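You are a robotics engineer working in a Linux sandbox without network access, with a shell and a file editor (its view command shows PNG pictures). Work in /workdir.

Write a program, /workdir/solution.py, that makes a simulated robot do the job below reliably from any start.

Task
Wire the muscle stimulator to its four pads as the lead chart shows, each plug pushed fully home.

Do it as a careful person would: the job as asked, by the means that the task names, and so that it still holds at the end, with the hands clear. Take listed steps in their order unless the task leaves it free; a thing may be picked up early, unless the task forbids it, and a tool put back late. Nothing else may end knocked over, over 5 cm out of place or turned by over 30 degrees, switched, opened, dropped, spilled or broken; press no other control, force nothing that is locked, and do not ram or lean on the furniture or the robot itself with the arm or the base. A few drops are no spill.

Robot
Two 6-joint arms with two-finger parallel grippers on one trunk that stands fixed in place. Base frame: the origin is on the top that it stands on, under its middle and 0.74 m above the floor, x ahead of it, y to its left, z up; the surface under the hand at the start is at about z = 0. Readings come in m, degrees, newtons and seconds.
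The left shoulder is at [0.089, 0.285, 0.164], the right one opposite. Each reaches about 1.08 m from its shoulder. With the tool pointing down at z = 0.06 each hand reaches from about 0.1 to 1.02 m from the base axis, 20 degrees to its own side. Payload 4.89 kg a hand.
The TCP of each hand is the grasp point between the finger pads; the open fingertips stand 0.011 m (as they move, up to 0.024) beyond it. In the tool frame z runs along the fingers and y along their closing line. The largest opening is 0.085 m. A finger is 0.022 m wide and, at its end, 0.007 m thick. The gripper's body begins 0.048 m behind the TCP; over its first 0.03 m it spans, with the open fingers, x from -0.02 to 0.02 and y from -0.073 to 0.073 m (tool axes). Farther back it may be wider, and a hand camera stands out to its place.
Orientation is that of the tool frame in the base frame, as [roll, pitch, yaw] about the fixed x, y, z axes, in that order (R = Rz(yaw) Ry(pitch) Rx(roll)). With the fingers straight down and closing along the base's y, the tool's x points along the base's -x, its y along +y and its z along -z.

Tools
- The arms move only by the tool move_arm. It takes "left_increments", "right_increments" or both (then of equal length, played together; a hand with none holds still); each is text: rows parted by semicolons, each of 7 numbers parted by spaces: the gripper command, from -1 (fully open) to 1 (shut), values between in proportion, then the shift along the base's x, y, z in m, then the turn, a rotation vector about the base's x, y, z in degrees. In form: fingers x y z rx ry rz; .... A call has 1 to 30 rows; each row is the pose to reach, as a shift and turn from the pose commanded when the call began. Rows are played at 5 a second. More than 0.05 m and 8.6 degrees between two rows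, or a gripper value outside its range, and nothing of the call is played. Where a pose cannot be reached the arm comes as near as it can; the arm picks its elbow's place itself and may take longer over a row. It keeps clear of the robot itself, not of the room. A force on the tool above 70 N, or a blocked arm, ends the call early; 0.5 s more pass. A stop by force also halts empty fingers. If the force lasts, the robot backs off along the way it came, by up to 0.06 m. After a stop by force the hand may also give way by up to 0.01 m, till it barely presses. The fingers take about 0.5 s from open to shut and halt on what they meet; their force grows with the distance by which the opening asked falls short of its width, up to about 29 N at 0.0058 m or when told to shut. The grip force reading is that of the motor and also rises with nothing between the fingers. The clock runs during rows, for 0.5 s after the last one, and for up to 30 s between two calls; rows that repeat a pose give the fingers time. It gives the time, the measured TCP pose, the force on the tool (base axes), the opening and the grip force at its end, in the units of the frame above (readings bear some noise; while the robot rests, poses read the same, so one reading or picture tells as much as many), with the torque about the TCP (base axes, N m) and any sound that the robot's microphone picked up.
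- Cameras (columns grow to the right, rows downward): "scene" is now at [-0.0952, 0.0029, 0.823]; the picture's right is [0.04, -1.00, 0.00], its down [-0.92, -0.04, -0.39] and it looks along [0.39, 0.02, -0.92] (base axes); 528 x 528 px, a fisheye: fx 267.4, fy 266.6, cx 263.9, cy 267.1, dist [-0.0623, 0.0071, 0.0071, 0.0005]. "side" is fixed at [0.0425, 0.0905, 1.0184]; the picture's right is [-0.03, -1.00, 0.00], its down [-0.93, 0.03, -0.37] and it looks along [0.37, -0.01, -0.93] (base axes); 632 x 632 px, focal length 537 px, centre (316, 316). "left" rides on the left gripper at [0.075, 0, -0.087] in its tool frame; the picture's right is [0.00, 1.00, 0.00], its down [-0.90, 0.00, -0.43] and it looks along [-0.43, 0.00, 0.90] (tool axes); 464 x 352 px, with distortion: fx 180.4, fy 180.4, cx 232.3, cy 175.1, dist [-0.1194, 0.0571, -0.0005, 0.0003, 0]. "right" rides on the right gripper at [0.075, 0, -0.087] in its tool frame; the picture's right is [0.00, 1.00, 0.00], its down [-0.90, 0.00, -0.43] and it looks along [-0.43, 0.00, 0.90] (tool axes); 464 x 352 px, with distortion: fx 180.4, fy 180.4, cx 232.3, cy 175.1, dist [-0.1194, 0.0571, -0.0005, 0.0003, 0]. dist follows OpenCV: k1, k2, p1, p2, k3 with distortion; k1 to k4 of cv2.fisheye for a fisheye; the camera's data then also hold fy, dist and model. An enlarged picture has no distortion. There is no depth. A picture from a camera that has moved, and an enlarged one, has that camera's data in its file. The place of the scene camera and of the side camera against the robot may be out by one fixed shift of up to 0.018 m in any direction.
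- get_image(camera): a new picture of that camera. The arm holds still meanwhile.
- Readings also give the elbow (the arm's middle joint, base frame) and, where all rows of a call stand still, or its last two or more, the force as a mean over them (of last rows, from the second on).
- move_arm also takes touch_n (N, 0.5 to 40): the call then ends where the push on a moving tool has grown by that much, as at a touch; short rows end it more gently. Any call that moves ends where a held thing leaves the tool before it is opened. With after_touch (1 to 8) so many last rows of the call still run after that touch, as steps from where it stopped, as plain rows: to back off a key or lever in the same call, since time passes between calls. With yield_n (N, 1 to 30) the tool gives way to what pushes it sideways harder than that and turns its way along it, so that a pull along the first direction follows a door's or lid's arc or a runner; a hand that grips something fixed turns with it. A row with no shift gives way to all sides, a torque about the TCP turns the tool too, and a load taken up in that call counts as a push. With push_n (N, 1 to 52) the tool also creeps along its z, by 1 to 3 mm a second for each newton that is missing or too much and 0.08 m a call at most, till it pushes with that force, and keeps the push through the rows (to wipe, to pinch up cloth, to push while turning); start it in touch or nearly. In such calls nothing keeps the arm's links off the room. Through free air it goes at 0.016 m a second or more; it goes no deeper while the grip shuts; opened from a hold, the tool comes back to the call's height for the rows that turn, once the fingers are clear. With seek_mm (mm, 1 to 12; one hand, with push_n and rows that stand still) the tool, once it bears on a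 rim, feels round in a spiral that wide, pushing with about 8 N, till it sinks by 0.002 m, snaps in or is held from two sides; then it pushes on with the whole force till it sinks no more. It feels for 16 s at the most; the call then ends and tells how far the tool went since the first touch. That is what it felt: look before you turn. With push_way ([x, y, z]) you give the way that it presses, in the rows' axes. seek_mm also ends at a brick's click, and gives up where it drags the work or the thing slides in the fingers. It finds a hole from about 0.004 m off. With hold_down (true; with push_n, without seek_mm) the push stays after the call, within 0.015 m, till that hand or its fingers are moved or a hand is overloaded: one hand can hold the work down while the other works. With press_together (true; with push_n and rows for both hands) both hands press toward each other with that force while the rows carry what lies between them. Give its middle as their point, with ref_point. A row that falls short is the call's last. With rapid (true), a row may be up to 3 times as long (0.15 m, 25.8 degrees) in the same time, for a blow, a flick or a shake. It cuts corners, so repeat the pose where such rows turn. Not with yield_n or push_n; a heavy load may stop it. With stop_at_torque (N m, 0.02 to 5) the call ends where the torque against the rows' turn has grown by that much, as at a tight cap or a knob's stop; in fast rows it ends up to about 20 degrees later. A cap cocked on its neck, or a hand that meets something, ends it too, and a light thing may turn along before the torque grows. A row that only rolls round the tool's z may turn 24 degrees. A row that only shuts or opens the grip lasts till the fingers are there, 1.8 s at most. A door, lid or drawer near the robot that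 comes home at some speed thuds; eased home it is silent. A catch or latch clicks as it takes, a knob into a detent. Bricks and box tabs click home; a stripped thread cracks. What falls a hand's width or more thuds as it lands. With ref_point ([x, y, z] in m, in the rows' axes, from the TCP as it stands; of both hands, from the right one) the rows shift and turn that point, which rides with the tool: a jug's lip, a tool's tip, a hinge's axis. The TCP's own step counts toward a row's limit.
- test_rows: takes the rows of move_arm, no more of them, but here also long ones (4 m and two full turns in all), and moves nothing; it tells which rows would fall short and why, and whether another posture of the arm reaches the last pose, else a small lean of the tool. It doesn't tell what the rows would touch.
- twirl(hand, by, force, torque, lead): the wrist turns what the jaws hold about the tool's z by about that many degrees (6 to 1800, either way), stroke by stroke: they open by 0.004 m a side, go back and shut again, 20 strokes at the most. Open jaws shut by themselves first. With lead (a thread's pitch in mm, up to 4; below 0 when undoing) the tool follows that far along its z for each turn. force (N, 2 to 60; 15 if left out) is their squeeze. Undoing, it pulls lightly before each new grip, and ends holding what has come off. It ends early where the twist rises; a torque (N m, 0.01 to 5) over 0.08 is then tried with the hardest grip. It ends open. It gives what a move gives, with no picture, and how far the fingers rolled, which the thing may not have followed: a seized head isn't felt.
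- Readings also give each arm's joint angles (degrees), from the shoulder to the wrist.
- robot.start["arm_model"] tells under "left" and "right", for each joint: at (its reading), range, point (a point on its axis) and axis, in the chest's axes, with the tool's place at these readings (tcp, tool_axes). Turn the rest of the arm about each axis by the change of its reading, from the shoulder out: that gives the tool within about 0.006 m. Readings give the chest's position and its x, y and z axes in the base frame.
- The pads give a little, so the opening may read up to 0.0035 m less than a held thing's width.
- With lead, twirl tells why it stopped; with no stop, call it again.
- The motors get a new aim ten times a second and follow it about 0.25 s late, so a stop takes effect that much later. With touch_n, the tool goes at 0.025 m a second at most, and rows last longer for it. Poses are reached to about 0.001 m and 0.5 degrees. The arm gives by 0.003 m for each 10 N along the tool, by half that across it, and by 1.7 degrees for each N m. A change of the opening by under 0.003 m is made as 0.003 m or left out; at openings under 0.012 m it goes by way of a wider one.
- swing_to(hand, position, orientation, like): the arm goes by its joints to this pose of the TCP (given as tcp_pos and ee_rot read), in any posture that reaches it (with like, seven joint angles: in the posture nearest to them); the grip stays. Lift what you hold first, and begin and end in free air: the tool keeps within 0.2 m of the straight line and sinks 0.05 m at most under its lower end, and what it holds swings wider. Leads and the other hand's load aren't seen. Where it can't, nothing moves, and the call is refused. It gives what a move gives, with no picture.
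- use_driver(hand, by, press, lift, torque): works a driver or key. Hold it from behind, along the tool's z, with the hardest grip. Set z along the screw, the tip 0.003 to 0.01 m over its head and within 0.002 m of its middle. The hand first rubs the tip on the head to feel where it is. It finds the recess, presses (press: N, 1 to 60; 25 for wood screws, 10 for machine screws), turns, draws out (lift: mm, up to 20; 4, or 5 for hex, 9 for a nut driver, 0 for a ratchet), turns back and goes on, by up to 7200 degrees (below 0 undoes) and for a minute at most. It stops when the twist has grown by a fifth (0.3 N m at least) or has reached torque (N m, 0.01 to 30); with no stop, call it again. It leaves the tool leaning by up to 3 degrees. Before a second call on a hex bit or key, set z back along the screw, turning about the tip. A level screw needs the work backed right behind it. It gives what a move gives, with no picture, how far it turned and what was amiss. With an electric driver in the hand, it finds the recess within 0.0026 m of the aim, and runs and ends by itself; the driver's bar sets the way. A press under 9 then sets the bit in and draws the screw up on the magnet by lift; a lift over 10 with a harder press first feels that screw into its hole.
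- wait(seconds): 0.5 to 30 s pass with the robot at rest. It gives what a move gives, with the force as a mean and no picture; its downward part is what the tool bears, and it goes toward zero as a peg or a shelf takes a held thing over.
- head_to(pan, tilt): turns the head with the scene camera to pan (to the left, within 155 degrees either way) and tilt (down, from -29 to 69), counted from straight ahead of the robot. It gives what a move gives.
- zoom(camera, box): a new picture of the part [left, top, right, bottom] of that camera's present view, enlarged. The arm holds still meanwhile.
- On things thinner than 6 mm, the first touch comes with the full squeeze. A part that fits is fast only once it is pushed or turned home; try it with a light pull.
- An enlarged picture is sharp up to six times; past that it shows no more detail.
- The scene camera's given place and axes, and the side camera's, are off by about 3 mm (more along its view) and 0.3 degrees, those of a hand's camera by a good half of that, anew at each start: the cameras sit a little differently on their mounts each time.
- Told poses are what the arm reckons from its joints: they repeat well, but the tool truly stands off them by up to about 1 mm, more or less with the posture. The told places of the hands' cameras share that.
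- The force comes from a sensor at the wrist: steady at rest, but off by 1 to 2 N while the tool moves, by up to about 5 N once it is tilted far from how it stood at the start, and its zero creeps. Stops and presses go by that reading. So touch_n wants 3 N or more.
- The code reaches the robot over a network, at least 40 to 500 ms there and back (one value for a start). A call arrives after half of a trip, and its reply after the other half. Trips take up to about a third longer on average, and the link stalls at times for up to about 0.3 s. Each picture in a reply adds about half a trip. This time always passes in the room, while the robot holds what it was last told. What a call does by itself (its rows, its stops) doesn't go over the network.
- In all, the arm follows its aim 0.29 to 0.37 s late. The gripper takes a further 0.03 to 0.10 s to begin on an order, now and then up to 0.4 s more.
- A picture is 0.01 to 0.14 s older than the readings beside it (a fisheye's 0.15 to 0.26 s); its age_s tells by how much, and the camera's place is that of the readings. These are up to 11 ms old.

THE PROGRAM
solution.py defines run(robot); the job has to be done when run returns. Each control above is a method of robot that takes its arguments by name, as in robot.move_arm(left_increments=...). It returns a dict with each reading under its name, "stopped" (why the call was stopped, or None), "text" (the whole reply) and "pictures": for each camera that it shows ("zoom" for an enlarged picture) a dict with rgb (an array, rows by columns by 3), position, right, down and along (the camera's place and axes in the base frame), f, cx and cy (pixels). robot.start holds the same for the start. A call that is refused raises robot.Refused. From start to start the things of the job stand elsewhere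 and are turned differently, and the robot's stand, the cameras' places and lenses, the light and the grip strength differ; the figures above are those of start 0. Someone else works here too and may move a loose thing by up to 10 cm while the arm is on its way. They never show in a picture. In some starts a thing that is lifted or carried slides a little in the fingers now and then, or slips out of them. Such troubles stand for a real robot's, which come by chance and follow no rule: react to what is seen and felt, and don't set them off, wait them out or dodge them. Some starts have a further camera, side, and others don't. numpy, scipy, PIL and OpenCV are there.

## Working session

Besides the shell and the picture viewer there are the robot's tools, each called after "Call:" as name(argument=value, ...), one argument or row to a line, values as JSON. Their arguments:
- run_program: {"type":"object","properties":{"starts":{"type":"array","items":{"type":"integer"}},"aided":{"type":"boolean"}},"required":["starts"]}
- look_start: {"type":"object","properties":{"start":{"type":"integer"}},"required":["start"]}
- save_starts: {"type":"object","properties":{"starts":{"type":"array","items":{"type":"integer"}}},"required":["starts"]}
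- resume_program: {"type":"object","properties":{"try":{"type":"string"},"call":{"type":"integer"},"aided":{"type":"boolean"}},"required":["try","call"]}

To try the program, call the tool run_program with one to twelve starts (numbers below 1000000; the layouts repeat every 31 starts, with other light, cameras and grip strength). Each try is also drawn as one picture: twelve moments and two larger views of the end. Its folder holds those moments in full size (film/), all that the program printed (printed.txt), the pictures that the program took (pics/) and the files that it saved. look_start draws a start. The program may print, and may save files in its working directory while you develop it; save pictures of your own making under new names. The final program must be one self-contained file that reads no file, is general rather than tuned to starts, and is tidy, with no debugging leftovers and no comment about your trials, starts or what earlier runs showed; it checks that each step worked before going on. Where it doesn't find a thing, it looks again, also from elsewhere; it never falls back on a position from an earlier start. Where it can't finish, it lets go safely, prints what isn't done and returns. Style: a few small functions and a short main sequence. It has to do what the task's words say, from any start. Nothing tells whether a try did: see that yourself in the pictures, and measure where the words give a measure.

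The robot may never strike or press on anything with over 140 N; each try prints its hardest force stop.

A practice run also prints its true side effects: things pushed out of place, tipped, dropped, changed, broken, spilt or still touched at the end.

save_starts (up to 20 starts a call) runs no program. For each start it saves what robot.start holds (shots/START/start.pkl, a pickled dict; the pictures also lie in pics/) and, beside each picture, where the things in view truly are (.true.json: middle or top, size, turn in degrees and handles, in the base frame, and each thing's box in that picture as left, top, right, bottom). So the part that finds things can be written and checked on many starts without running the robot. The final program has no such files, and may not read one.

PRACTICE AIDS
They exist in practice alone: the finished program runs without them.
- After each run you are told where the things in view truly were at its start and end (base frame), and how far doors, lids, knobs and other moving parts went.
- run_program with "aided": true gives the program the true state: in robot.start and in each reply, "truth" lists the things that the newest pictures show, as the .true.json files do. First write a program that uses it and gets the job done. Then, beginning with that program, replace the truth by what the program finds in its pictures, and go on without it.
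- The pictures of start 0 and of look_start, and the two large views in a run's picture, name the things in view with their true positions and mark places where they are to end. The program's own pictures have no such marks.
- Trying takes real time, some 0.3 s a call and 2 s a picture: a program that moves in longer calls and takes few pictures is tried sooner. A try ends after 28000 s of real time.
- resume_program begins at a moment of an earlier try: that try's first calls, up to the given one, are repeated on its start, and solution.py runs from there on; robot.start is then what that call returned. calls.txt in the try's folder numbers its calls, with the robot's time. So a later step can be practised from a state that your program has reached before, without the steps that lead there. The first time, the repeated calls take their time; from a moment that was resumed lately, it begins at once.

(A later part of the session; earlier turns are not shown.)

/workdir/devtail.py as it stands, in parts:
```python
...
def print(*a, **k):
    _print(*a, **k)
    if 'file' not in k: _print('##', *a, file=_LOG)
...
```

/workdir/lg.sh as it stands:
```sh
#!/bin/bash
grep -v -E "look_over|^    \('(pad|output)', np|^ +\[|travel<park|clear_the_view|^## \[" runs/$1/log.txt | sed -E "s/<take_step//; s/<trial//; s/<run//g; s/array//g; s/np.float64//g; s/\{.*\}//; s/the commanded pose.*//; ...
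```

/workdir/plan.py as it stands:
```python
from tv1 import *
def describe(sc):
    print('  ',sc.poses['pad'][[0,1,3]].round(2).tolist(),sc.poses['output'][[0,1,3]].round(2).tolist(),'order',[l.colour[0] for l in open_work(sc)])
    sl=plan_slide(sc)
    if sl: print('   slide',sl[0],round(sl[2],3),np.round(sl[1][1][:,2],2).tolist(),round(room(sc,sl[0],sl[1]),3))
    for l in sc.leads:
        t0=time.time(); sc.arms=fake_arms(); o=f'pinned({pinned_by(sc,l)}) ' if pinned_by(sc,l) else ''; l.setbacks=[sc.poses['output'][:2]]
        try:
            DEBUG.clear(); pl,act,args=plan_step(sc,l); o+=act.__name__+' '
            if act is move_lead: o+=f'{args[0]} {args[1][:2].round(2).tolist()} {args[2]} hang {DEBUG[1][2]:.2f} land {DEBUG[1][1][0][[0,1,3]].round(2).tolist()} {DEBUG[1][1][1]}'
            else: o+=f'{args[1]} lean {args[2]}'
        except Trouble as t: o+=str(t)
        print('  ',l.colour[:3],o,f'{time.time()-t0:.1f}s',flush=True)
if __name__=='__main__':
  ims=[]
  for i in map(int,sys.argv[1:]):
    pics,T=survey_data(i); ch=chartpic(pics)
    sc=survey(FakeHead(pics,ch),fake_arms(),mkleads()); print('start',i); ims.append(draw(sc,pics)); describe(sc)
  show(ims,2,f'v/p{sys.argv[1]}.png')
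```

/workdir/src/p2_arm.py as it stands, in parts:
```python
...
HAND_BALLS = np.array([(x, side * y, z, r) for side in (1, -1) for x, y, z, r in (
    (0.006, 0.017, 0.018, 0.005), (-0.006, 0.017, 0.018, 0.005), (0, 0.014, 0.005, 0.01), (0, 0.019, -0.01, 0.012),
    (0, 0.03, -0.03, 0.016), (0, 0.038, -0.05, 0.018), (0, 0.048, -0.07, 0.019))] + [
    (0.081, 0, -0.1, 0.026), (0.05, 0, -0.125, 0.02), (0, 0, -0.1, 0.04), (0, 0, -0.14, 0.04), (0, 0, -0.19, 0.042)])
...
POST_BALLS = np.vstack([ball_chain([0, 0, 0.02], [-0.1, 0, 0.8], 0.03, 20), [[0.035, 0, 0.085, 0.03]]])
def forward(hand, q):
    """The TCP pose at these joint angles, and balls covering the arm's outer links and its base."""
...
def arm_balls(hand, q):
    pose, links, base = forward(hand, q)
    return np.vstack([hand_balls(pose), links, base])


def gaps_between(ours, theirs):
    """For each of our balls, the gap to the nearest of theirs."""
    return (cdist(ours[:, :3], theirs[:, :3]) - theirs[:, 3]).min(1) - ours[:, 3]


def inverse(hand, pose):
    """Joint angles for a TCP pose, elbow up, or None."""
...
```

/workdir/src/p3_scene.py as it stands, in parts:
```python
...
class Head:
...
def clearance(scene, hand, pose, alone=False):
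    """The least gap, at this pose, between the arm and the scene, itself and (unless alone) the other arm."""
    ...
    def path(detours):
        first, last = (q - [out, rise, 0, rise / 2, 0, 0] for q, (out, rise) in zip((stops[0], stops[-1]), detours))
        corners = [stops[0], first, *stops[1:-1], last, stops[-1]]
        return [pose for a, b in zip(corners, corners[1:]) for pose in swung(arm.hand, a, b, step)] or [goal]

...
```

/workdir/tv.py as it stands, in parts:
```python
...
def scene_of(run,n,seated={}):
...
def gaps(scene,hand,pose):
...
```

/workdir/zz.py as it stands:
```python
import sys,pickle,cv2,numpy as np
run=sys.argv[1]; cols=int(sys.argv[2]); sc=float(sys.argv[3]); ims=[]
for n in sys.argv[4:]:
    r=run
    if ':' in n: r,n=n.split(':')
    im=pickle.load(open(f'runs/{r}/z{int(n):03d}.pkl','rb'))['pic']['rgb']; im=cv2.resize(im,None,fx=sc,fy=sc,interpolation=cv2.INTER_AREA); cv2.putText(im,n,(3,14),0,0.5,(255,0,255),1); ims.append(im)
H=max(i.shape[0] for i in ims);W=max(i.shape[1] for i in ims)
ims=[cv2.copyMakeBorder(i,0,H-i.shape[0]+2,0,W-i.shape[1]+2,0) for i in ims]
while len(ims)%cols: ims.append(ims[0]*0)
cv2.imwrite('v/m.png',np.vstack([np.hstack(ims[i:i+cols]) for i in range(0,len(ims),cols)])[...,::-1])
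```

```bash
cd /workdir; ./lg.sh 027_start14 180 | sed -n 10,170p | grep -v -E "'flat'|'plug'|'hold'|grip<|real [0-9]"
```

```text
    ('work', 'green', ['pad', 'output'], 'slide_back', ([0.332, 0.442, 0.   , 3.   ]), ((0.01811943300038296),))
24 t44 travel<slide_back r [0.2051 0.2927 0.3868] [-160, 7, -42] F [0.5, -0.3, 0.0] w 0.0 31.9   
25 t47 travel<slide_back r [0.2213 0.3966 0.0967] [-150, -10, -3] F [0.9, 0.4, 0.7] w 0.0 31.3   
26 t51 slide_back r [0.2319 0.4268 0.0459] [-149, -11, -3] F [0.8, 0.2, 0.6] w 0.0 31.4   
27 t54 slide_back r [0.2623 0.428  0.0463] [-150, -10, -3] F [0.1, 0.5, 0.1] w 0.0 31.9   row 13 (right hand): TOUCH; the
28 t56 slide_back r [0.2783 0.4297 0.0468] [-150, -10, -3] F [-8.2, 0.4, -1.1] w 0.0 31.6   
30 t60 let_go<withdraw r [0.2758 0.4095 0.1418] [-150, -10, -3] F [0.4, -0.1, 0.0] w 0.0258 0.0   
    ('pinch', 'left', ([  0.2475,   0.469 ,   0.    , 150.    ]), (20, 20), ([0.18, 0.52]), 'output')
    ('landing', (([ 0.14, -0.04,  0.  , 15.  ]), 180), (0.08460053191322148))
    ('work', 'green', ['pad', 'output'], 'move_lead', ([  0.2475,   0.469 ,   0.    , 150.    ]), '')
36 t78 travel<pinch<move_lead l [0.3282 0.4123 0.1902] [178, -18, 161] F [0.2, 0.3, 0.0] w 0.0198 0.1   
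37 t80 travel<pinch<move_lead l [0.2755 0.4637 0.1106] [-180, -20, 170] F [0.4, 0.8, -0.8] w 0.0198 0.1   
39 t82 come_down<pinch<move_lead l [0.2491 0.4692 0.0464] [180, -20, 167] F [-0.1, 0.6, -0.3] w 0.0198 0.1   
40 t84 come_down<pinch<move_lead l [0.246  0.4706 0.0264] [-180, -20, 167] F [0.1, 0.9, 0.6] w 0.0198 0.1   row 6 (left hand): TOUCH; the c
42 t91 travel<tip_up<move_lead r [0.5756 0.1054 0.4179] [157, 5, 159] F [0.3, 0.2, 0.5] w 0.0 32.9   
43 t94 travel<tip_up<move_lead r [0.3478 0.3526 0.1987] [160, 0, 180] F [0.4, -0.2, 0.5] w 0.0 33.4   
## green lead: the muscle stimulator is not where it was
46 t98 let_go<withdraw r [0.3472 0.3386 0.2963] [160, 0, -180] F [0.5, 0.5, 0.2] w 0.0258 0.0   
47 t99 put_back<withdraw l [0.2452 0.4699 0.0565] [-180, -20, 167] F [1.5, -0.6, -1.4] w 0.0015 40.7   
48 t100 travel<put_back<withdraw l [0.2457 0.4705 0.0659] [-180, -20, 167] F [1.2, -0.6, -1.5] w 0.0015 41.2   
49 t103 put_back<withdraw l [0.2453 0.4712 0.0291] [180, -20, 167] F [0.4, 1.9, 0.2] w 0.0015 40.9   
51 t106 let_go<withdraw l [0.2589 0.4677 0.1266] [180, -20, 167] F [0.0, 0.7, -1.0] w 0.0262 0.0   
    ('pinch', 'left', ([  0.222,   0.496,   0.   , 150.   ]), (20, 20), ([0.18  , 0.5185]), 'output')
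    ('landing', (([ 0.14, -0.04,  0.  , 15.  ]), 180), (0.04764714052280577))
    ('work', 'green', ['pad', 'output'], 'move_lead', ([  0.222,   0.496,   0.   , 150.   ]), '')
59 t130 travel<pinch<move_lead l [0.2925 0.4652 0.1641] [179, -18, 164] F [-0.1, 0.4, -0.1] w 0.0198 0.0   
60 t131 travel<pinch<move_lead l [0.25   0.4914 0.1111] [-180, -20, 170] F [0.7, 0.9, 0.2] w 0.0198 0.0   
62 t133 come_down<pinch<move_lead l [0.2257 0.4955 0.0462] [180, -20, 173] F [0.6, 0.1, 0.6] w 0.0198 0.1   
63 t135 come_down<pinch<move_lead l [0.2222 0.4963 0.0265] [180, -20, 173] F [-0.4, 0.4, 0.4] w 0.0198 0.0   row 6 (left hand): TOUCH; the c
65 t142 travel<tip_up<move_lead r [0.2698 0.254  0.4374] [-153, 4, -37] F [0.7, 0.7, 0.4] w 0.0 33.0   
66 t145 travel<tip_up<move_lead r [0.3482 0.3465 0.2003] [-145, -25, 0] F [0.8, 0.2, 0.0] w 0.0 32.9   
68 t147 tip_up<move_lead r [0.3509 0.3438 0.1206] [-145, -25, 1] F [1.5, 0.3, 0.3] w 0.0 32.7   
69 t150 bear_down<tip_up<move_lead r [0.3506 0.342  0.0984] [-143, -26, 0] F [-2.3, -11.1, 44.2] w 0.0 33.4   
70 t153 tip_up<move_lead r [0.3513 0.3317 0.0974] [-141, -26, 0] F [-1.3, 22.4, 45.7] w 0.0 32.6   
71 t177 move_lead l [0.315  0.4962 0.5916] [180, -2, 173] F [-0.8, 0.7, -1.6] w 0.0019 40.5 oF [-0.9, 21.2, 45.9]  
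72 t179 move_lead l [0.3188 0.4958 0.6198] [180, 0, 173] F [-0.1, 0.2, -1.2] w 0.0019 40.8 oF [-0.9, 21.6, 46.3]  
73 t181 move_lead r [0.3512 0.3356 0.0983] [-143, -26, 0] F [-4.2, -17.1, 50.1] w 0.0 32.5   
74 t183 ease_off<move_lead r [0.3516 0.3391 0.1049] [-145, -25, 1] F [0.8, 0.0, -0.3] w 0.0 33.2   
75 t184 ease_off<move_lead r [0.3309 0.3037 0.1487] [-145, -25, 1] F [0.6, 0.1, -0.1] w 0.0 33.3   
## green lead: the right arm did not get there: None
78 t190 let_go<withdraw r [0.2529 0.2244 0.4339] [-156, 7, -42] F [1.0, 0.8, 0.4] w 0.0258 0.0   
79 t191 put_back<withdraw l [0.3191 0.4962 0.6194] [180, 0, 173] F [-0.1, 0.7, -1.4] w 0.0019 40.9   
80 t196 travel<put_back<withdraw l [0.274  0.5351 0.1558] [-180, -17, 174] F [0.3, 0.5, -0.6] w 0.0019 40.7   
81 t198 travel<put_back<withdraw l [0.2221 0.4961 0.0672] [-180, -20, 173] F [0.2, 1.0, -0.1] w 0.0019 41.1   
82 t200 put_back<withdraw l [0.2221 0.496  0.0293] [180, -20, 173] F [-0.2, 0.4, -0.5] w 0.0019 40.4   
84 t204 let_go<withdraw l [0.2353 0.4943 0.1271] [180, -20, 173] F [0.1, 0.4, -0.5] w 0.0258 0.1   
    ('pinch', 'left', ([0.1845, 0.487 , 0.    , 0.    ]), (180, 35), ([0.156 , 0.4765]), None)
    ('landing', (([ 0.14, -0.04,  0.  , 15.  ]), 180), (0.0303726850969749))
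    ('work', 'green', ['pad', 'output'], 'move_lead', ([0.1845, 0.487 , 0.    , 0.    ]), '')
92 t227 travel<pinch<move_lead l [0.3251 0.4272 0.1949] [177, -29, 168] F [-0.1, 0.8, -0.3] w 0.0201 0.0   
93 t229 travel<pinch<move_lead l [0.2404 0.4866 0.0994] [-180, -35, -180] F [1.0, -0.3, -0.4] w 0.0201 0.0   
95 t231 come_down<pinch<move_lead l [0.1946 0.4858 0.0443] [-180, -35, -171] F [0.1, 0.0, -0.1] w 0.0201 0.1   
96 t233 come_down<pinch<move_lead l [0.1884 0.4854 0.026 ] [-180, -35, -171] F [-0.7, -0.1, 0.5] w 0.0201 0.2   row 6 (left hand): TOUCH; the c
98 t258 move_lead l [0.317  0.4858 0.5903] [-180, -2, -171] F [0.0, 0.3, -1.4] w 0.0019 41.3   
99 t261 move_lead l [0.3222 0.4849 0.62  ] [-180, 0, -171] F [0.2, 0.6, -1.5] w 0.0019 40.7   
100 t265 move_lead l [0.1575 0.0561 0.5511] [180, 0, -167] F [-1.3, 0.6, -0.8] w 0.0019 41.3   
101 t270 move_lead l [0.3527 0.0166 0.265 ] [180, 0, -165] F [-0.3, 1.0, 0.4] w 0.0019 41.0   
102 t274 move_lead l [ 0.1779 -0.0612  0.036 ] [180, 0, -165] F [0.4, 0.4, -0.3] w 0.0019 40.7   
104 t277 let_go<move_lead l [ 0.1771 -0.0608  0.136 ] [-180, 0, -165] F [-0.6, 0.6, -0.5] w 0.0258 0.0   
    ('work', 'green', ['pad', 'output'], 'plug_in', ([  0.159,  -0.065,   0.   , 220.   ]), ('right', 48))
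110 t292 travel<pick_plug<plug_in r [ 0.2217 -0.0123  0.0847] [-180, -48, -140] F [-0.6, -1.4, 0.3] w 0.0258 0.0   
112 t294 come_down<pick_plug<plug_in r [ 0.1742 -0.053   0.042 ] [-180, -48, -137] F [0.0, -1.1, -0.4] w 0.0258 0.0   
113 t296 come_down<pick_plug<plug_in r [ 0.1675 -0.0597  0.0242] [-180, -48, -137] F [0.2, -1.1, -0.5] w 0.0258 0.0   
116 t300 pick_plug<plug_in r [ 0.1673 -0.0595  0.1054] [-180, -48, -137] F [-0.4, -1.5, -0.7] w 0.0122 40.9   
118 t305 travel<carry<plug_in r [0.3185 0.1545 0.2721] [180, 41, -63] F [1.4, -0.9, 0.3] w 0.0122 41.0   
119 t307 travel<carry<plug_in r [0.3467 0.1774 0.1991] [-180, 43, -60] F [1.8, -1.4, 1.0] w 0.0122 40.5   
121 t309 take_aim<plug_in r [0.3156 0.2263 0.1094] [-180, 43, -60] F [1.3, -1.1, 0.9] w 0.0122 40.5   
124 t311 plug_in r [0.3163 0.2268 0.0813] [-180, 43, -60] F [1.5, -1.2, 0.8] w 0.0122 40.9   
125 t312 find_hole<plug_in r [0.3164 0.2268 0.072 ] [-180, 43, -60] F [1.7, -1.1, 1.0] w 0.0122 40.7   
126 t314 find_hole<plug_in r [0.3166 0.2263 0.0671] [-180, 43, -60] F [1.7, -0.6, 0.3] w 0.0122 40.8   row 9 (right hand): TOUCH; the 
    ('peck', (0, 0), 2.1, (([-0.0052,  0.0023,  0.0222]), ([0.6807, 0.    , 0.7326])))
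127 t315 find_hole<plug_in r [0.3166 0.2276 0.0743] [-180, 43, -60] F [1.7, -1.2, 0.5] w 0.0122 40.6   
128 t316 find_hole<plug_in r [0.3159 0.2283 0.0718] [-180, 43, -60] F [1.3, -1.4, -0.1] w 0.0122 40.4   
129 t319 find_hole<plug_in r [0.3156 0.2283 0.0685] [-180, 43, -60] F [1.5, -0.4, 1.6] w 0.0122 40.8   row 8 (right hand): TOUCH; the 
    ('peck', (0, 1.6), 0.6, (([-0.0052,  0.0023,  0.0222]), ([0.6807, 0.    , 0.7326])))
130 t320 find_hole<plug_in r [0.3158 0.2284 0.074 ] [180, 42, -61] F [1.5, -0.2, 0.0] w 0.0122 40.4   
131 t321 find_hole<plug_in r [0.3178 0.2263 0.0723] [180, 42, -61] F [1.2, -1.0, 0.6] w 0.0122 40.5   
132 t324 find_hole<plug_in r [0.3172 0.2258 0.0643] [180, 43, -60] F [1.0, -0.3, 2.1] w 0.0122 41.0   row 10 (right hand): TOUCH; the
    ('peck', (0, -1.6), 4.9, (([-0.0052,  0.0023,  0.0222]), ([0.6807, 0.    , 0.7326])))
133 t327 push_home<plug_in r [0.3171 0.226  0.0546] [-180, 43, -60] F [0.7, -0.3, 2.3] w 0.0122 40.8  ['heard: snap'] row 12 (right hand): TOUCH; the
    ('pushed', 14.5, ([ 0.5162,  0.024 , -0.9606]))
135 t330 let_go<push_home<plug_in r [0.3317 0.2016 0.1431] [180, 43, -60] F [2.0, -0.9, 0.0] w 0.0262 0.1   
    ('seat', 'green', 0.59, -0.2, 0.59)
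    ('work', 'green', ['output'], 'plug_in', ([  0.186 ,   0.0445,   0.    , 220.    ]), ('right', -5))
142 t347 travel<pick_plug<plug_in r [0.1557 0.0728 0.2659] [-180, 5, -131] F [0.6, 0.3, 0.0] w 0.0262 0.1   
143 t349 travel<pick_plug<plug_in r [0.1853 0.0438 0.1149] [180, 5, -140] F [0.2, 0.5, 0.5] w 0.0262 0.0   
145 t350 come_down<pick_plug<plug_in r [0.1893 0.0452 0.0462] [-180, 5, -137] F [0.3, 0.5, 0.7] w 0.0262 0.0   
146 t352 come_down<pick_plug<plug_in r [0.1896 0.0459 0.025 ] [180, 5, -137] F [0.6, 0.4, 0.8] w 0.0262 0.1   
149 t356 pick_plug<plug_in r [0.1898 0.0459 0.1042] [180, 5, -137] F [0.0, 0.3, -0.8] w 0.0118 40.4   
151 t361 travel<carry<plug_in r [0.3032 0.2403 0.3664] [-166, 6, -5] F [0.6, -0.5, 0.3] w 0.0118 40.8   
152 t364 travel<carry<plug_in r [0.3101 0.3513 0.1933] [-165, 5, 1] F [0.9, -0.2, -0.3] w 0.0118 40.5   
154 t366 take_aim<plug_in r [0.2865 0.3649 0.1238] [-160, 5, 3] F [1.1, 0.2, 0.6] w 0.0118 40.7   
157 t369 plug_in r [0.2499 0.364  0.056 ] [-160, 5, 3] F [0.8, 0.2, 1.0] w 0.0118 40.4   
158 t370 find_hole<plug_in r [0.2592 0.3653 0.0559] [-160, 5, 3] F [0.4, -0.2, 0.3] w 0.0118 41.0   
159 t373 find_hole<plug_in r [0.2659 0.3652 0.0552] [-160, 5, 3] F [-5.1, -0.1, -0.7] w 0.0118 40.6   
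    ('peck', (0, 0), 4.2, (([0.0065, 0.002 , 0.0204]), ([ 0.9957,  0.    , -0.0924])))
160 t378 travel<brace<push_home l [0.374  0.3691 0.3187] [-173, 2, 97] F [-0.3, 0.7, 0.2] w 0.0122 0.1   
161 t380 travel<brace<push_home l [0.3919 0.4492 0.1744] [-167, 7, 91] F [-1.0, 0.3, 0.9] w 0.0122 0.0   
162 t382 brace<push_home<plug_in l [0.378  0.4414 0.1164] [-167, 7, 91] F [-0.6, 0.9, 0.3] w 0.0122 0.1   
163 t385 bear_down<push_home<plug_in l [0.3829 0.4414 0.0973] [-168, 7, 91] F [6.2, -5.7, 31.3] w 0.0103 2.0   
164 t388 push_home<plug_in r [0.2749 0.3654 0.0551] [-160, 5, 3] F [-1.6, -0.7, -2.2] w 0.0118 40.6 oF [6.1, -5.3, 31.3] ['heard: snap'] row 10 (right hand): TOUCH; the
    ('pushed', 13.2, ([-0.7601, -0.1565,  0.8512]))
166 t391 let_go<push_home<plug_in r [0.279  0.3512 0.153 ] [-160, 5, 3] F [1.0, 0.6, 0.7] w 0.0262 0.1 oF [5.8, -5.2, 31.1]  
167 t393 ease_off<withdraw l [0.3784 0.4417 0.1089] [-167, 7, 91] F [-0.5, 0.6, -1.0] w 0.0122 0.2   
168 t394 ease_off<withdraw l [0.3913 0.4496 0.1666] [-167, 7, 91] F [0.3, 1.0, -0.9] w 0.0122 0.0   
```

```bash
cd /workdir && grep -E "^7[5-7] " runs/027_start14/log.txt | cut -c1-200; grep -B3 "did not get there" runs/027_start6/log.txt | cut -c1-200;  ./lg.sh 027_start6 180 | sed -n 10,170p | grep -v -E "'flat'|'plug'|'hold'|grip<|real [0-9]|come_down|let_go"
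```

```text
75 t184 ease_off<move_lead<take_step r [0.3309 0.3037 0.1487] [-145, -25, 1] F [0.6, 0.1, -0.1] w 0.0 33.3   
76 t188 travel<park<move_lead r [0.2528 0.2243 0.4341] [-156, 7, -42] F [0.3, 0.8, 0.5] w 0.0 32.3   
77 t189 grip<let_go<withdraw r [0.2529 0.2244 0.4339] [-156, 7, -42] F [0.9, 0.8, 0.2] w 0.0258 0.0   
43 t100 grip<take<pinch l [0.2317 0.6459 0.024 ] [180, 0, 170] F [1.2, -0.3, 0.7] w 0.0024 36.6   
44 t105 travel<tip_up<move_lead r [0.2684 0.1637 0.5568] [-162, 23, -66] F [-0.3, -0.5, 1.2] w 0.0 28.1   
45 t107 travel<tip_up<move_lead r [0.3079 0.2591 0.4684] [-152, 22, -48] F [-0.3, 0.1, 1.2] w 0.0 28.0   
## green lead: the right arm did not get there: None
--
72 t195 ease_off<move_lead<take_step r [0.3139 0.381  0.0994] [-130, 0, -5] F [1.0, 0.4, 2.6] w 0.0 29.9   
73 t196 ease_off<move_lead<take_step r [0.3102 0.3348 0.1381] [-130, 0, -5] F [-0.1, -0.1, 1.8] w 0.0 30.0   
74 t201 travel<park<move_lead r [0.3235 0.2605 0.4099] [-152, 22, -45] F [-0.1, 0.7, 1.7] w 0.0 29.7   
## green lead: the right arm did not get there: None
    ('work', 'green', ['pad', 'output'], 'slide_back', ([ 0.292,  0.49 ,  0.   , -3.   ]), ((0.03300000000000003),))
25 t51 travel<slide_back l [0.372  0.3332 0.4031] [165, -18, -127] F [1.3, 0.6, 0.9] w 0.0 27.1   
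26 t56 travel<slide_back l [0.1733 0.5945 0.1185] [135, -6, 4] F [3.1, 1.9, 3.5] w 0.0 26.8   
27 t58 travel<slide_back l [0.1924 0.5581 0.0813] [130, -3, 1] F [4.0, 2.2, 3.8] w 0.0 27.4   
28 t61 slide_back l [0.1955 0.513  0.0431] [130, -3, 1] F [3.4, 2.4, 4.0] w 0.0 27.0   
29 t64 slide_back l [0.2254 0.5101 0.0426] [130, -3, 1] F [4.5, 3.0, 4.2] w 0.0 27.3   row 12 (left hand): TOUCH; the 
30 t68 slide_back l [0.2567 0.5098 0.0465] [130, -3, 0] F [-8.1, 4.4, 6.6] w 0.0 26.9   
    ('pinch', 'left', ([  0.231 ,   0.6475,   0.    , 170.    ]), (0, 0), ([0.1873, 0.6597]), 'output')
    ('landing', (([  0.38,   0.06,   0.  , -30.  ]), 180), (0.04537226286130877))
    ('work', 'green', ['pad', 'output'], 'move_lead', ([  0.231 ,   0.6475,   0.    , 170.    ]), '')
38 t91 travel<pinch<move_lead l [0.3994 0.4952 0.2893] [-180, 0, 150] F [0.1, 0.3, 0.1] w 0.02 0.1   
39 t94 travel<pinch<move_lead l [0.2314 0.648  0.1139] [180, 0, 170] F [0.9, 0.1, 0.3] w 0.02 0.1   
44 t105 travel<tip_up<move_lead r [0.2684 0.1637 0.5568] [-162, 23, -66] F [-0.3, -0.5, 1.2] w 0.0 28.1   
45 t107 travel<tip_up<move_lead r [0.3079 0.2591 0.4684] [-152, 22, -48] F [-0.3, 0.1, 1.2] w 0.0 28.0   
## green lead: the right arm did not get there: None
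48 t112 put_back<withdraw l [0.2316 0.6457 0.0533] [180, 0, 170] F [0.8, 0.0, -0.2] w 0.0024 36.9   
49 t113 travel<put_back<withdraw l [0.2316 0.6457 0.0532] [180, 0, 170] F [0.9, 0.1, -0.1] w 0.0024 37.5   
    ('pinch', 'left', ([  0.1905,   0.6535,   0.    , 170.    ]), (0, 0), ([0.1856, 0.6544]), 'output')
    ('landing', (([  0.38,   0.06,   0.  , -30.  ]), 180), (0.005000000000000003))
    ('work', 'green', ['pad', 'output'], 'move_lead', ([  0.1905,   0.6535,   0.    , 170.    ]), '')
58 t139 travel<pinch<move_lead l [0.386  0.4904 0.3153] [-180, 0, 148] F [1.5, 0.2, -0.1] w 0.0265 0.0   
59 t142 travel<pinch<move_lead l [0.1901 0.6527 0.1132] [180, 0, 170] F [1.0, 0.9, 0.9] w 0.0265 0.1   
64 t153 travel<tip_up<move_lead r [0.4912 0.1966 0.4607] [-138, 16, -45] F [-0.3, 0.4, 1.6] w 0.0 29.6   
65 t158 travel<tip_up<move_lead r [0.3132 0.3874 0.1944] [-130, 0, -6] F [1.4, 0.6, 1.9] w 0.0 29.8   
67 t160 tip_up<move_lead r [0.3147 0.3862 0.1146] [-130, 0, -5] F [0.1, -0.3, 1.9] w 0.0 29.3   
68 t162 bear_down<tip_up<move_lead r [0.3145 0.3855 0.0928] [-128, 0, -5] F [-2.9, -3.9, 46.7] w 0.0 29.4   
69 t166 tip_up<move_lead r [0.3132 0.3708 0.0908] [-126, -1, -5] F [1.4, 14.5, 47.6] w 0.0 29.4   
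70 t190 move_lead l [0.1975 0.6514 0.6203] [180, 0, 167] F [0.6, 0.5, -0.8] w 0.0116 36.6 oF [1.5, 13.9, 48.5]  
71 t193 move_lead r [0.3143 0.3834 0.0929] [-127, -1, -4] F [0.4, 7.8, 49.6] w 0.0 29.4   
72 t195 ease_off<move_lead r [0.3139 0.381  0.0994] [-130, 0, -5] F [1.0, 0.4, 2.6] w 0.0 29.9   
73 t196 ease_off<move_lead r [0.3102 0.3348 0.1381] [-130, 0, -5] F [-0.1, -0.1, 1.8] w 0.0 30.0   
## green lead: the right arm did not get there: None
77 t205 put_back<withdraw l [0.1977 0.6515 0.6494] [180, 0, 167] F [0.1, -0.3, 0.1] w 0.0116 37.3   
78 t211 travel<put_back<withdraw l [0.1904 0.7522 0.2448] [180, 0, 167] F [0.2, 1.1, -0.4] w 0.0116 37.0   
    ('work', 'green', ['pad', 'output'], 'plug_in', ([  0.174 ,   0.6415,   0.    , 220.    ]), ('left', 48))
88 t237 travel<pick_plug<plug_in l [0.4675 0.4417 0.2981] [174, -31, -179] F [0.4, 0.8, 1.7] w 0.0265 0.0   
89 t240 travel<pick_plug<plug_in l [0.2371 0.6942 0.0843] [-180, -48, -140] F [2.8, 1.4, 4.8] w 0.0265 0.0   
95 t248 pick_plug<plug_in l [0.1843 0.6474 0.1046] [-180, -48, -140] F [2.5, 1.2, 2.9] w 0.012 37.4   
97 t254 travel<carry<plug_in l [0.2278 0.3039 0.2551] [176, 40, -120] F [-0.6, -0.2, -1.5] w 0.012 37.0   
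98 t256 travel<carry<plug_in l [0.2374 0.2366 0.199 ] [180, 43, -120] F [-0.5, -0.2, -1.7] w 0.012 36.8   
100 t258 take_aim<plug_in l [0.2675 0.2846 0.1101] [-180, 44, -120] F [-0.7, -1.4, -1.7] w 0.012 37.4   
103 t261 plug_in l [0.2679 0.2845 0.082 ] [-180, 44, -120] F [0.2, -0.6, -1.3] w 0.012 36.5   
104 t262 find_hole<plug_in l [0.2683 0.2843 0.0731] [-180, 44, -120] F [-0.1, -1.4, -1.1] w 0.012 36.5   
105 t265 find_hole<plug_in l [0.2685 0.2844 0.0651] [-180, 44, -120] F [-0.2, -0.6, 0.1] w 0.012 36.4   row 10 (left hand): TOUCH; the 
    ('peck', (0, 0), 4.9, (([-0.0046, -0.0028,  0.0216]), ([0.688 , 0.    , 0.7257])))
106 t268 push_home<plug_in l [0.2682 0.2845 0.0592] [-180, 44, -120] F [1.2, 0.7, -0.2] w 0.012 37.2   row 9 (left hand): TOUCH; the c
    ('pushed', 10.8, ([-3.168 , -0.6551,  0.494 ]))
109 t273 push_home<plug_in l [0.268  0.2838 0.0542] [180, 44, -120] F [-5.6, 2.3, 22.3] w 0.012 36.4  ['heard: snap'] 
110 t274 push_home<plug_in l [0.2678 0.284  0.0543] [180, 44, -120] F [-0.7, -0.3, -1.5] w 0.012 36.4   
    ('pushed', 15.5, ([ 1.5277, -0.294 ,  0.1886]))
    ('seat', 'green', 0.63, -0.2, 0.63)
    ('pinch', 'left', ([  0.2145,   0.583 ,   0.    , 100.    ]), (180, 35), ([0.185 , 0.6383]), None)
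    ('landing', (([  0.4 ,   0.06,   0.  , -60.  ]), 0), (0.06270305380067273))
    ('work', 'green', ['output'], 'move_lead', ([  0.2145,   0.583 ,   0.    , 100.    ]), '')
119 t295 travel<pinch<move_lead l [0.4058 0.4815 0.2928] [-179, -24, -141] F [1.0, 0.9, 1.8] w 0.0204 0.1   
120 t298 travel<pinch<move_lead l [0.2046 0.6379 0.0994] [180, -35, -80] F [2.8, 1.5, 3.3] w 0.0204 0.0   
125 t315 move_lead l [0.2636 0.593  0.2516] [180, -4, -83] F [1.0, 0.2, 0.7] w 0.0024 36.7   row 10 (left hand): TOUCH; the 
126 t324 move_lead l [0.2128 0.5872 0.0413] [180, -35, -83] F [3.0, 1.1, 2.7] w 0.0024 36.6   
## green lead: it does not come up freely
    ('seat', 'green', 0.6, -0.5, 0.6)
```

```bash
cd /workdir && ./lg.sh 027_start19 180 | sed -n 10,190p | grep -v -E "'flat'|'plug'|'hold'|grip<|real [0-9]|come_down|let_go"; grep "look<tip_up" runs/027_start*/log.txt
```

```text
    ('work', 'green', ['pad', 'output'], 'slide_back', ([0.306, 0.352, 0.   , 0.   ]), ((0.03300000000000003),))
25 t48 travel<slide_back r [0.187  0.2634 0.3367] [-169, -3, -34] F [-0.4, 0.2, 0.7] w 0.0 20.1   
26 t50 travel<slide_back r [0.1927 0.3386 0.1065] [-170, -12, -2] F [-0.2, 0.1, 0.1] w 0.0 20.1   
27 t53 slide_back r [0.2058 0.3489 0.0486] [-170, -12, -2] F [-0.4, 0.0, 0.7] w 0.0 20.4   
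28 t56 slide_back r [0.235  0.349  0.0481] [-170, -12, -2] F [-1.7, 0.4, 0.0] w 0.0 14.9   row 12 (right hand): TOUCH; the
29 t60 slide_back r [0.2655 0.3491 0.0518] [-170, -11, -2] F [-11.7, -0.5, 1.3] w 0.0 14.7   
    ('pinch', 'left', ([  0.258 ,   0.4855,   0.    , 160.    ]), (0, 20), ([0.2218, 0.4992]), 'output')
    ('landing', (([  0.12,  -0.06,   0.  , -15.  ]), 180), (0.038707823404922195))
    ('work', 'green', ['pad', 'output'], 'move_lead', ([  0.258 ,   0.4855,   0.    , 160.    ]), '')
37 t80 travel<pinch<move_lead l [0.34   0.4208 0.1888] [178, -17, 152] F [-0.3, 0.3, -0.6] w 0.0199 0.1   
38 t81 travel<pinch<move_lead l [0.285  0.4755 0.1105] [180, -20, 160] F [-0.2, 0.1, -0.8] w 0.0199 0.1   
43 t91 travel<tip_up<move_lead r [0.3163 0.2349 0.3046] [-156, -3, 0] F [-1.0, 0.3, 0.5] w 0.0 20.1   
44 t93 travel<tip_up<move_lead r [0.3356 0.2607 0.1991] [-160, 0, 0] F [-1.2, 0.6, 0.4] w 0.0 20.2   
46 t95 tip_up<move_lead r [0.3388 0.2614 0.1178] [-160, 0, 0] F [-0.9, 0.6, 0.6] w 0.0 20.4   
47 t97 bear_down<tip_up<move_lead r [0.3386 0.2613 0.0977] [-159, 0, 0] F [-8.3, -10.3, 48.7] w 0.0 20.1   
48 t100 tip_up<move_lead r [0.3389 0.2503 0.0973] [-157, 0, 0] F [-5.0, 20.3, 46.8] w 0.0 20.1   
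49 t102 move_lead l [0.2658 0.4831 0.0544] [-180, -20, 163] F [-0.1, 0.4, -0.6] w 0.0031 21.2   row 2 (left hand): TOUCH; the c
50 t104 move_lead l [0.2561 0.4859 0.0424] [-180, -20, 163] F [-0.1, 0.3, -0.3] w 0.0031 20.7   
53 t109 move_lead r [0.3392 0.2647 0.0983] [-157, 0, 0] F [-1.0, -1.3, 3.6] w 0.0 20.0   
54 t110 ease_off<move_lead r [0.3391 0.265  0.1028] [-157, 0, 0] F [-1.0, 0.4, -0.2] w 0.0 20.2   
55 t111 ease_off<move_lead r [0.3389 0.2417 0.1583] [-157, 0, 0] F [-1.0, 0.5, 0.1] w 0.0 20.0   
## green lead: it does not come up freely
    ('pinch', 'left', ([ 0.243,  0.448,  0.   , 30.   ]), (160, 20), ([0.2068, 0.4557]), 'output')
    ('landing', (([  0.12,  -0.06,   0.  , -15.  ]), 180), (0.03701046317120473))
    ('work', 'green', ['pad', 'output'], 'move_lead', ([ 0.243,  0.448,  0.   , 30.   ]), '')
66 t137 travel<pinch<move_lead l [0.3208 0.4067 0.1905] [179, -17, 178] F [0.4, 0.8, -0.2] w 0.0199 0.0   
67 t139 travel<pinch<move_lead l [0.2708 0.4531 0.1104] [-180, -20, -170] F [0.2, 0.6, -0.2] w 0.0199 0.0   
72 t149 travel<tip_up<move_lead r [0.3168 0.2345 0.3047] [-156, -3, 0] F [-1.2, 0.3, 0.6] w 0.0 20.1   
73 t150 travel<tip_up<move_lead r [0.3355 0.26   0.1987] [-160, 0, 0] F [-1.0, 0.4, 0.5] w 0.0 20.9   
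75 t153 tip_up<move_lead r [0.3386 0.2608 0.1181] [-160, 0, 0] F [-0.9, 0.3, 0.7] w 0.0 19.9   
76 t155 bear_down<tip_up<move_lead r [0.3389 0.2609 0.0978] [-159, 0, 0] F [-8.7, -10.6, 50.5] w 0.0 20.2   
77 t158 tip_up<move_lead r [0.3395 0.2476 0.0973] [-157, -1, 0] F [-3.3, 23.6, 46.8] w 0.0 20.2 oF [-1.5, 0.7, 4.6]  
78 t160 move_lead l [0.242  0.4486 0.0293] [-180, -20, -170] F [0.3, 0.6, 0.4] w 0.0027 21.0   row 1 (left hand): TOUCH; the c
79 t161 move_lead l [0.2418 0.4495 0.0422] [-180, -20, -170] F [-0.3, 0.4, -0.8] w 0.0027 21.0   
82 t166 move_lead r [0.3394 0.2639 0.0983] [-157, 0, 0] F [-0.5, -2.3, 3.9] w 0.0 20.4   
83 t167 ease_off<move_lead r [0.3392 0.2641 0.1031] [-157, 0, 0] F [-1.3, 0.5, 0.7] w 0.0 20.1   
84 t168 ease_off<move_lead r [0.3391 0.2406 0.1588] [-157, 0, 0] F [-0.9, 0.5, 0.3] w 0.0 20.1   
## green lead: it does not come up freely
    ('pinch', 'left', ([  0.225 ,   0.4945,   0.    , 160.    ]), (20, 20), ([0.2203, 0.4962]), 'output')
    ('landing', (([  0.12,  -0.06,   0.  , -15.  ]), 180), (0.005000000000000009))
    ('work', 'green', ['pad', 'output'], 'move_lead', ([  0.225 ,   0.4945,   0.    , 160.    ]), '')
95 t195 travel<pinch<move_lead l [0.3261 0.4321 0.2141] [178, -17, 167] F [0.0, 0.5, -0.2] w 0.0261 0.1   
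96 t197 travel<pinch<move_lead l [0.2538 0.4941 0.1108] [180, -20, -180] F [0.5, 0.5, 0.0] w 0.0261 0.0   
101 t207 travel<tip_up<move_lead r [0.2836 0.2213 0.3469] [-166, 7, -26] F [-0.6, -0.2, 0.2] w 0.0 19.6 oF [-1.7, -0.7, 7.5]  
102 t209 travel<tip_up<move_lead r [0.3366 0.2599 0.1985] [-160, 0, 0] F [-0.6, 0.2, 0.6] w 0.0 20.1 oF [-1.7, -0.9, 7.3]  
104 t211 tip_up<move_lead r [0.3389 0.2609 0.1182] [-160, 0, 0] F [-0.7, 0.4, 0.6] w 0.0 20.0 oF [-1.5, -0.4, 7.3]  
105 t214 bear_down<tip_up<move_lead r [0.3392 0.2607 0.0977] [-159, 0, 0] F [-8.3, -10.4, 48.3] w 0.0 20.4 oF [-1.4, -0.6, 6.4]  
106 t217 tip_up<move_lead r [0.3394 0.2417 0.0967] [-157, 0, 0] F [-6.8, 13.9, 46.6] w 0.0 20.1 oF [-1.1, -0.2, 6.3]  
107 t241 move_lead l [0.3157 0.4942 0.5915] [180, -1, -180] F [-0.1, 0.0, -1.2] w 0.0117 24.6 oF [-5.4, 15.4, 46.4]  
108 t243 move_lead l [0.3197 0.494  0.6204] [180, 0, -180] F [-0.1, -0.1, -1.2] w 0.0117 24.3 oF [-5.4, 15.3, 46.3]  
109 t246 move_lead r [0.3399 0.2569 0.0977] [-158, 0, 0] F [-4.6, -0.2, 50.1] w 0.0 20.2   
110 t248 ease_off<move_lead r [0.339  0.2541 0.1057] [-160, 0, 0] F [-1.5, 0.6, 0.5] w 0.0 20.1   
111 t249 ease_off<move_lead r [0.3389 0.2341 0.162 ] [-160, 0, 0] F [-1.0, 0.6, 0.3] w 0.0 20.5   
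114 t261 move_lead l [0.1529 0.0377 0.5502] [-180, 0, 167] F [-0.3, 0.6, -0.6] w 0.0117 24.7   
115 t266 move_lead l [ 0.3285 -0.1316  0.2774] [180, 0, 165] F [0.2, 0.9, -0.2] w 0.0117 25.0   
116 t270 move_lead l [ 0.1168 -0.0898  0.0358] [180, 0, 165] F [0.0, 0.0, -0.1] w 0.0117 24.4   
    ('pinch', 'right', ([ 0.369 , -0.1775,  0.    , 60.    ]), (0, 0), ([0.2323, 0.0282]), None)
    ('landing', (([  0.12,  -0.06,   0.  , -15.  ]), 90), (0.24698808746946035))
    ('work', 'green', ['pad', 'output'], 'move_lead', ([ 0.369 , -0.1775,  0.    , 60.    ]), '')
127 t292 travel<pinch<move_lead r [ 0.2915 -0.0431  0.3351] [-180, 0, 133] F [-0.4, -0.2, 0.2] w 0.0199 0.0   
128 t295 travel<pinch<move_lead r [ 0.3689 -0.1782  0.1133] [-180, 0, 60] F [0.4, 0.1, -0.2] w 0.0199 0.1   
133 t319 move_lead r [ 0.3691 -0.1777  0.4629] [180, 0, 54] F [-0.3, 0.0, -0.6] w 0.0027 24.9   
134 t324 move_lead r [ 0.12   -0.0595  0.2932] [180, 0, 75] F [-0.8, -0.1, 0.3] w 0.0027 25.5   
135 t328 move_lead r [ 0.3836 -0.1309  0.0337] [180, 0, 75] F [-0.8, 0.2, -0.2] w 0.0027 24.9   
    ('work', 'green', ['pad', 'output'], 'plug_in', ([  0.165,  -0.026,   0.   , 180.   ]), ('right', 48))
143 t347 travel<pick_plug<plug_in r [ 0.2459 -0.0131  0.1119] [178, -46, -175] F [-0.2, -0.5, -0.6] w 0.0257 0.1   
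144 t348 travel<pick_plug<plug_in r [ 0.2471 -0.0256  0.0847] [180, -48, -180] F [-0.1, -0.4, -0.8] w 0.0257 0.0   
150 t355 pick_plug<plug_in r [ 0.1737 -0.024   0.1039] [-180, -48, 180] F [-0.2, 0.1, -0.9] w 0.0121 25.2   
152 t360 travel<carry<plug_in r [0.3087 0.0748 0.1813] [160, 38, -70] F [-1.3, 0.1, -0.6] w 0.0121 24.9   
153 t362 travel<carry<plug_in r [0.3287 0.0859 0.1991] [-180, 43, -45] F [-1.9, 0.3, -0.5] w 0.0121 24.1   
155 t364 take_aim<plug_in r [0.2869 0.1275 0.107 ] [180, 43, -45] F [-2.0, 0.8, 0.0] w 0.0121 24.8   
158 t365 plug_in r [0.287  0.128  0.0782] [180, 43, -45] F [-2.0, 0.5, 0.1] w 0.0121 25.1   
159 t366 find_hole<plug_in r [0.2873 0.1282 0.0687] [180, 43, -45] F [-1.3, 1.1, 0.1] w 0.0121 24.5   
160 t369 find_hole<plug_in r [0.2873 0.129  0.0607] [180, 43, -45] F [-2.5, 1.3, 1.8] w 0.0121 25.0   row 10 (right hand): TOUCH; the
    ('peck', (0, 0), 5.4, (([-0.0051,  0.0012,  0.0204]), ([0.6774, 0.    , 0.7356])))
161 t372 push_home<plug_in r [0.2876 0.1286 0.0523] [180, 43, -45] F [-1.3, 1.2, 0.8] w 0.0121 24.7  ['heard: snap'] row 11 (right hand): TOUCH; the
    ('pushed', 13.7, ([-0.3424, -0.0698,  0.2288]))
runs/027_start10/log.txt:31 z015 look<tip_up<move_lead right real 73
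runs/027_start14/log.txt:44 z018 look<tip_up<move_lead right real 124
runs/027_start14/log.txt:67 z023 look<tip_up<move_lead right real 191
runs/027_start19/log.txt:45 z018 look<tip_up<move_lead right real 115
runs/027_start19/log.txt:74 z023 look<tip_up<move_lead right real 193
runs/027_start19/log.txt:103 z028 look<tip_up<move_lead right real 257
runs/027_start6/log.txt:66 z022 look<tip_up<move_lead right real 179
```

```bash
cd /workdir && grep -A1 "z018 look<tip" runs/027_start14/log.txt; grep -A1 "look<tip_up" runs/027_start{6,10,19}/log.txt | grep output; python zz.py 027_start14 2 1 18 23; cat > /tmp/f.py <<'E'
import sys; sys.path.insert(0,'/workdir')
from plan import *
def pose(p,r): return np.array(p),Rotation.from_euler('xyz',r,degrees=True).as_matrix()
for run,n,L,Rr in (('027_start14',14,pose([0.3188,0.4958,0.6198],[180,0,173]),pose([0.2528,0.2243,0.4341],[-156,7,-42])),
   ('027_start6',14,pose([0.2317,0.6459,0.024],[180,0,170]),pose([0.3079,0.2591,0.4684],[-152,22,-48])),
   ('027_start6',14,pose([0.1975,0.6514,0.6203],[180,0,167]),pose([0.3235,0.2605,0.4099],[-152,22,-45]))):
    sc,_=scene_of(run,n); sc.arms['left'].set(L); print(gaps(sc,'right',Rr), clearance(sc,'right',Rr))
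    q=inverse('right',Rr); _,links,base=forward('right',q); print(gaps_between(links,POST_BALLS).round(3).tolist()); print(links[[14,16,17,22]].round(2).tolist())
E
python /tmp/f.py; grep -n -E "^ ?(45|74)\b" runs/027_start6/calls.txt | cut -c1-300
```

```text
44 z018 look<tip_up<move_lead right real 124
    ('output', np.float32(0.28))
runs/027_start6/log.txt-    ('output', np.float32(0.62))
runs/027_start10/log.txt-    ('output', np.float32(0.55))
runs/027_start19/log.txt-    ('output', np.float32(0.72))
runs/027_start19/log.txt-    ('output', np.float32(0.72))
runs/027_start19/log.txt-    ('output', np.float32(0.73))
([62, 10, 76, 111, 89, -75], [624, 182, 222, 357, 397, 378, 491, 374, 145, 33, 169]) 0.030531463839996532
[0.241, 0.203, 0.169, 0.22, 0.255, 0.291, 0.28, 0.258, 0.245, 0.241, 0.247, 0.263, 0.286, 0.316, 0.303, 0.248, 0.199, 0.218, 0.226, 0.235, 0.244, 0.255, 0.264]
[[0.1, -0.35, 0.58, 0.06], [-0.03, -0.28, 0.58, 0.06], [-0.03, -0.3, 0.52, 0.05], [-0.06, -0.34, 0.22, 0.05]]
([55, 13, 72, 118, 77, -68], [632, 181, 162, 389, 431, 413, 507, 374, 150, 29, 178]) 0.02666875922515253
[0.303, 0.267, 0.233, 0.28, 0.313, 0.348, 0.337, 0.31, 0.29, 0.277, 0.273, 0.279, 0.292, 0.314, 0.301, 0.237, 0.178, 0.198, 0.207, 0.216, 0.226, 0.237, 0.248]
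[[0.11, -0.34, 0.58, 0.06], [-0.01, -0.26, 0.58, 0.06], [-0.01, -0.27, 0.52, 0.05], [-0.05, -0.33, 0.22, 0.05]]
([53, 14, 79, 125, 75, -72], [630, 181, 159, 333, 373, 355, 477, 373, 151, 32, 173]) 0.02991102239206945
[0.317, 0.28, 0.245, 0.291, 0.324, 0.358, 0.347, 0.32, 0.298, 0.285, 0.28, 0.283, 0.294, 0.313, 0.3, 0.235, 0.173, 0.193, 0.202, 0.21, 0.221, 0.232, 0.244]
[[0.12, -0.34, 0.58, 0.06], [0.0, -0.25, 0.58, 0.06], [0.0, -0.27, 0.52, 0.05], [-0.04, -0.33, 0.22, 0.05]]
45:45 107.2 s move_arm
74:74 200.6 s move_arm
```

View /workdir/v/m.png

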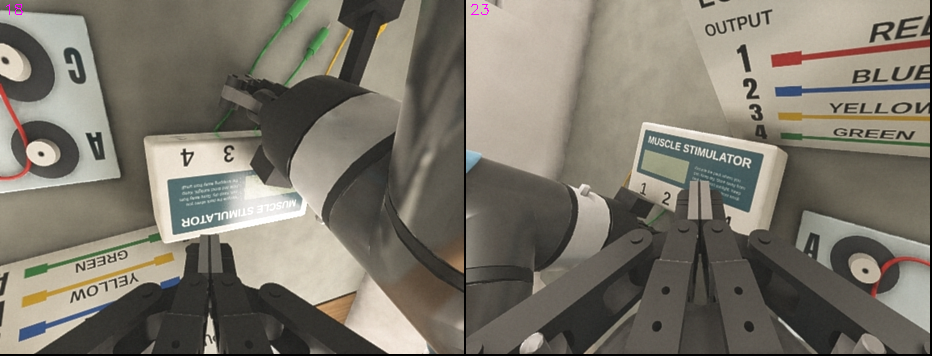

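```bash
cd /workdir && cat > /tmp/f.py <<'E'
import sys; sys.path.insert(0,'/workdir')
from plan import *
def pose(p,r): return np.array(p),Rotation.from_euler('xyz',r,degrees=True).as_matrix()
names=['hand']*18+['cam']*0+['h'+str(i) for i in range(18,len(HAND_BALLS))]
names=[f'hand{i}' for i in range(len(HAND_BALLS))]+[f'w3_{i}' for i in range(3)]+[f'w2_{i}' for i in range(3)]+[f'fore{i}' for i in range(8)]+[f'elb{i}' for i in range(3)]+[f'up{i}' for i in range(6)]+[f'base{i}' for i in range(9)]
def rep(L,Rr,k=4):
    a,b=arm_balls('left',inverse('left',L)),arm_balls('right',inverse('right',Rr))
    D=cdist(a[:,:3],b[:,:3])-a[:,3:]-b[:,3]
    print(inverse('left',L).round(),[(names[i],names[j],round(D[i,j],3)) for i,j in zip(*np.unravel_index(np.argsort(D.ravel())[:k],D.shape))])
    i,j=np.unravel_index(D.argmin(),D.shape); print('   ',a[i].round(3).tolist(),b[j].round(3).tolist())
for L,Rr in ((pose([0.3188,0.4958,0.6198],[180,0,173]),pose([0.2528,0.2243,0.4341],[-156,7,-42])),
   (pose([0.2317,0.6459,0.024],[180,0,170]),pose([0.3079,0.2591,0.4684],[-152,22,-48])),
   (pose([0.1975,0.6514,0.6203],[180,0,167]),pose([0.3235,0.2605,0.4099],[-152,22,-45]))): rep(L,Rr)
print('passed:')
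for L,Rr in ((pose([0.246,0.4706,0.0264],[180,-20,167]),pose([0.3478,0.3526,0.1987],[160,0,180])),
  (pose([0.2222,0.4963,0.0265],[180,-20,173]),pose([0.2698,0.254,0.4374],[-153,4,-37])),
  (pose([0.2222,0.4963,0.0265],[180,-20,173]),pose([0.3482,0.3465,0.2003],[-145,-25,0])),
  (pose([0.378,0.4414,0.1164],[-167,7,91]),pose([0.2749,0.3654,0.0551],[-160,5,3]))): rep(L,Rr)
E
python /tmp/f.py; grep -l "did not get there: None" runs/*/log.txt
```

```text
[-46. -17.  59.  42.  90. -53.] [('elb2', 'hand17', np.float64(0.061)), ('elb2', 'hand18', np.float64(0.062)), ('elb2', 'hand16', np.float64(0.069)), ('up0', 'hand16', np.float64(0.07))]
    [0.078, 0.226, 0.57, 0.058] [0.226, 0.172, 0.561, 0.04]
[-81. -11. 155. 143.  90. -91.] [('elb2', 'hand16', np.float64(0.057)), ('elb2', 'hand17', np.float64(0.068)), ('up1', 'hand1', np.float64(0.073)), ('up0', 'hand4', np.float64(0.076))]
    [0.192, 0.314, 0.581, 0.058] [0.295, 0.203, 0.55, 0.04]
[ -89.  -17.   59.   42.   90. -102.] [('elb2', 'hand17', np.float64(0.06)), ('elb2', 'hand16', np.float64(0.061)), ('up0', 'hand16', np.float64(0.067)), ('elb2', 'hand18', np.float64(0.07))]
    [0.205, 0.291, 0.57, 0.058] [0.31, 0.181, 0.525, 0.04]
passed:
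[-37. -17. 156. 125. 105. -48.] [('w3_2', 'hand14', np.float64(0.008)), ('w3_1', 'hand6', np.float64(0.015)), ('w3_1', 'hand5', np.float64(0.017)), ('w3_0', 'hand5', np.float64(0.021))]
    [0.249, 0.394, 0.277, 0.045] [0.267, 0.318, 0.293, 0.026]
[-47. -21. 158. 125. 106. -52.] [('elb2', 'w3_1', np.float64(0.07)), ('elb2', 'hand18', np.float64(0.071)), ('elb2', 'w3_2', np.float64(0.073)), ('elb2', 'hand17', np.float64(0.075))]
    [0.065, 0.21, 0.562, 0.058] [0.195, 0.118, 0.63, 0.045]
[-47. -21. 158. 125. 106. -52.] [('w3_2', 'hand13', np.float64(0.038)), ('w3_2', 'hand12', np.float64(0.045)), ('w3_1', 'hand13', np.float64(0.049)), ('w3_1', 'hand12', np.float64(0.051))]
    [0.238, 0.415, 0.275, 0.045] [0.312, 0.346, 0.277, 0.019]
[ -29.  -11.  132.  107.   90. -119.] [('base8', 'hand16', np.float64(0.06)), ('hand11', 'hand13', np.float64(0.061)), ('base8', 'hand17', np.float64(0.062)), ('hand12', 'hand13', np.float64(0.064))]
    [0.135, 0.284, 0.164, 0.058] [0.285, 0.332, 0.149, 0.04]
runs/027_start14/log.txt
runs/027_start6/log.txt
```

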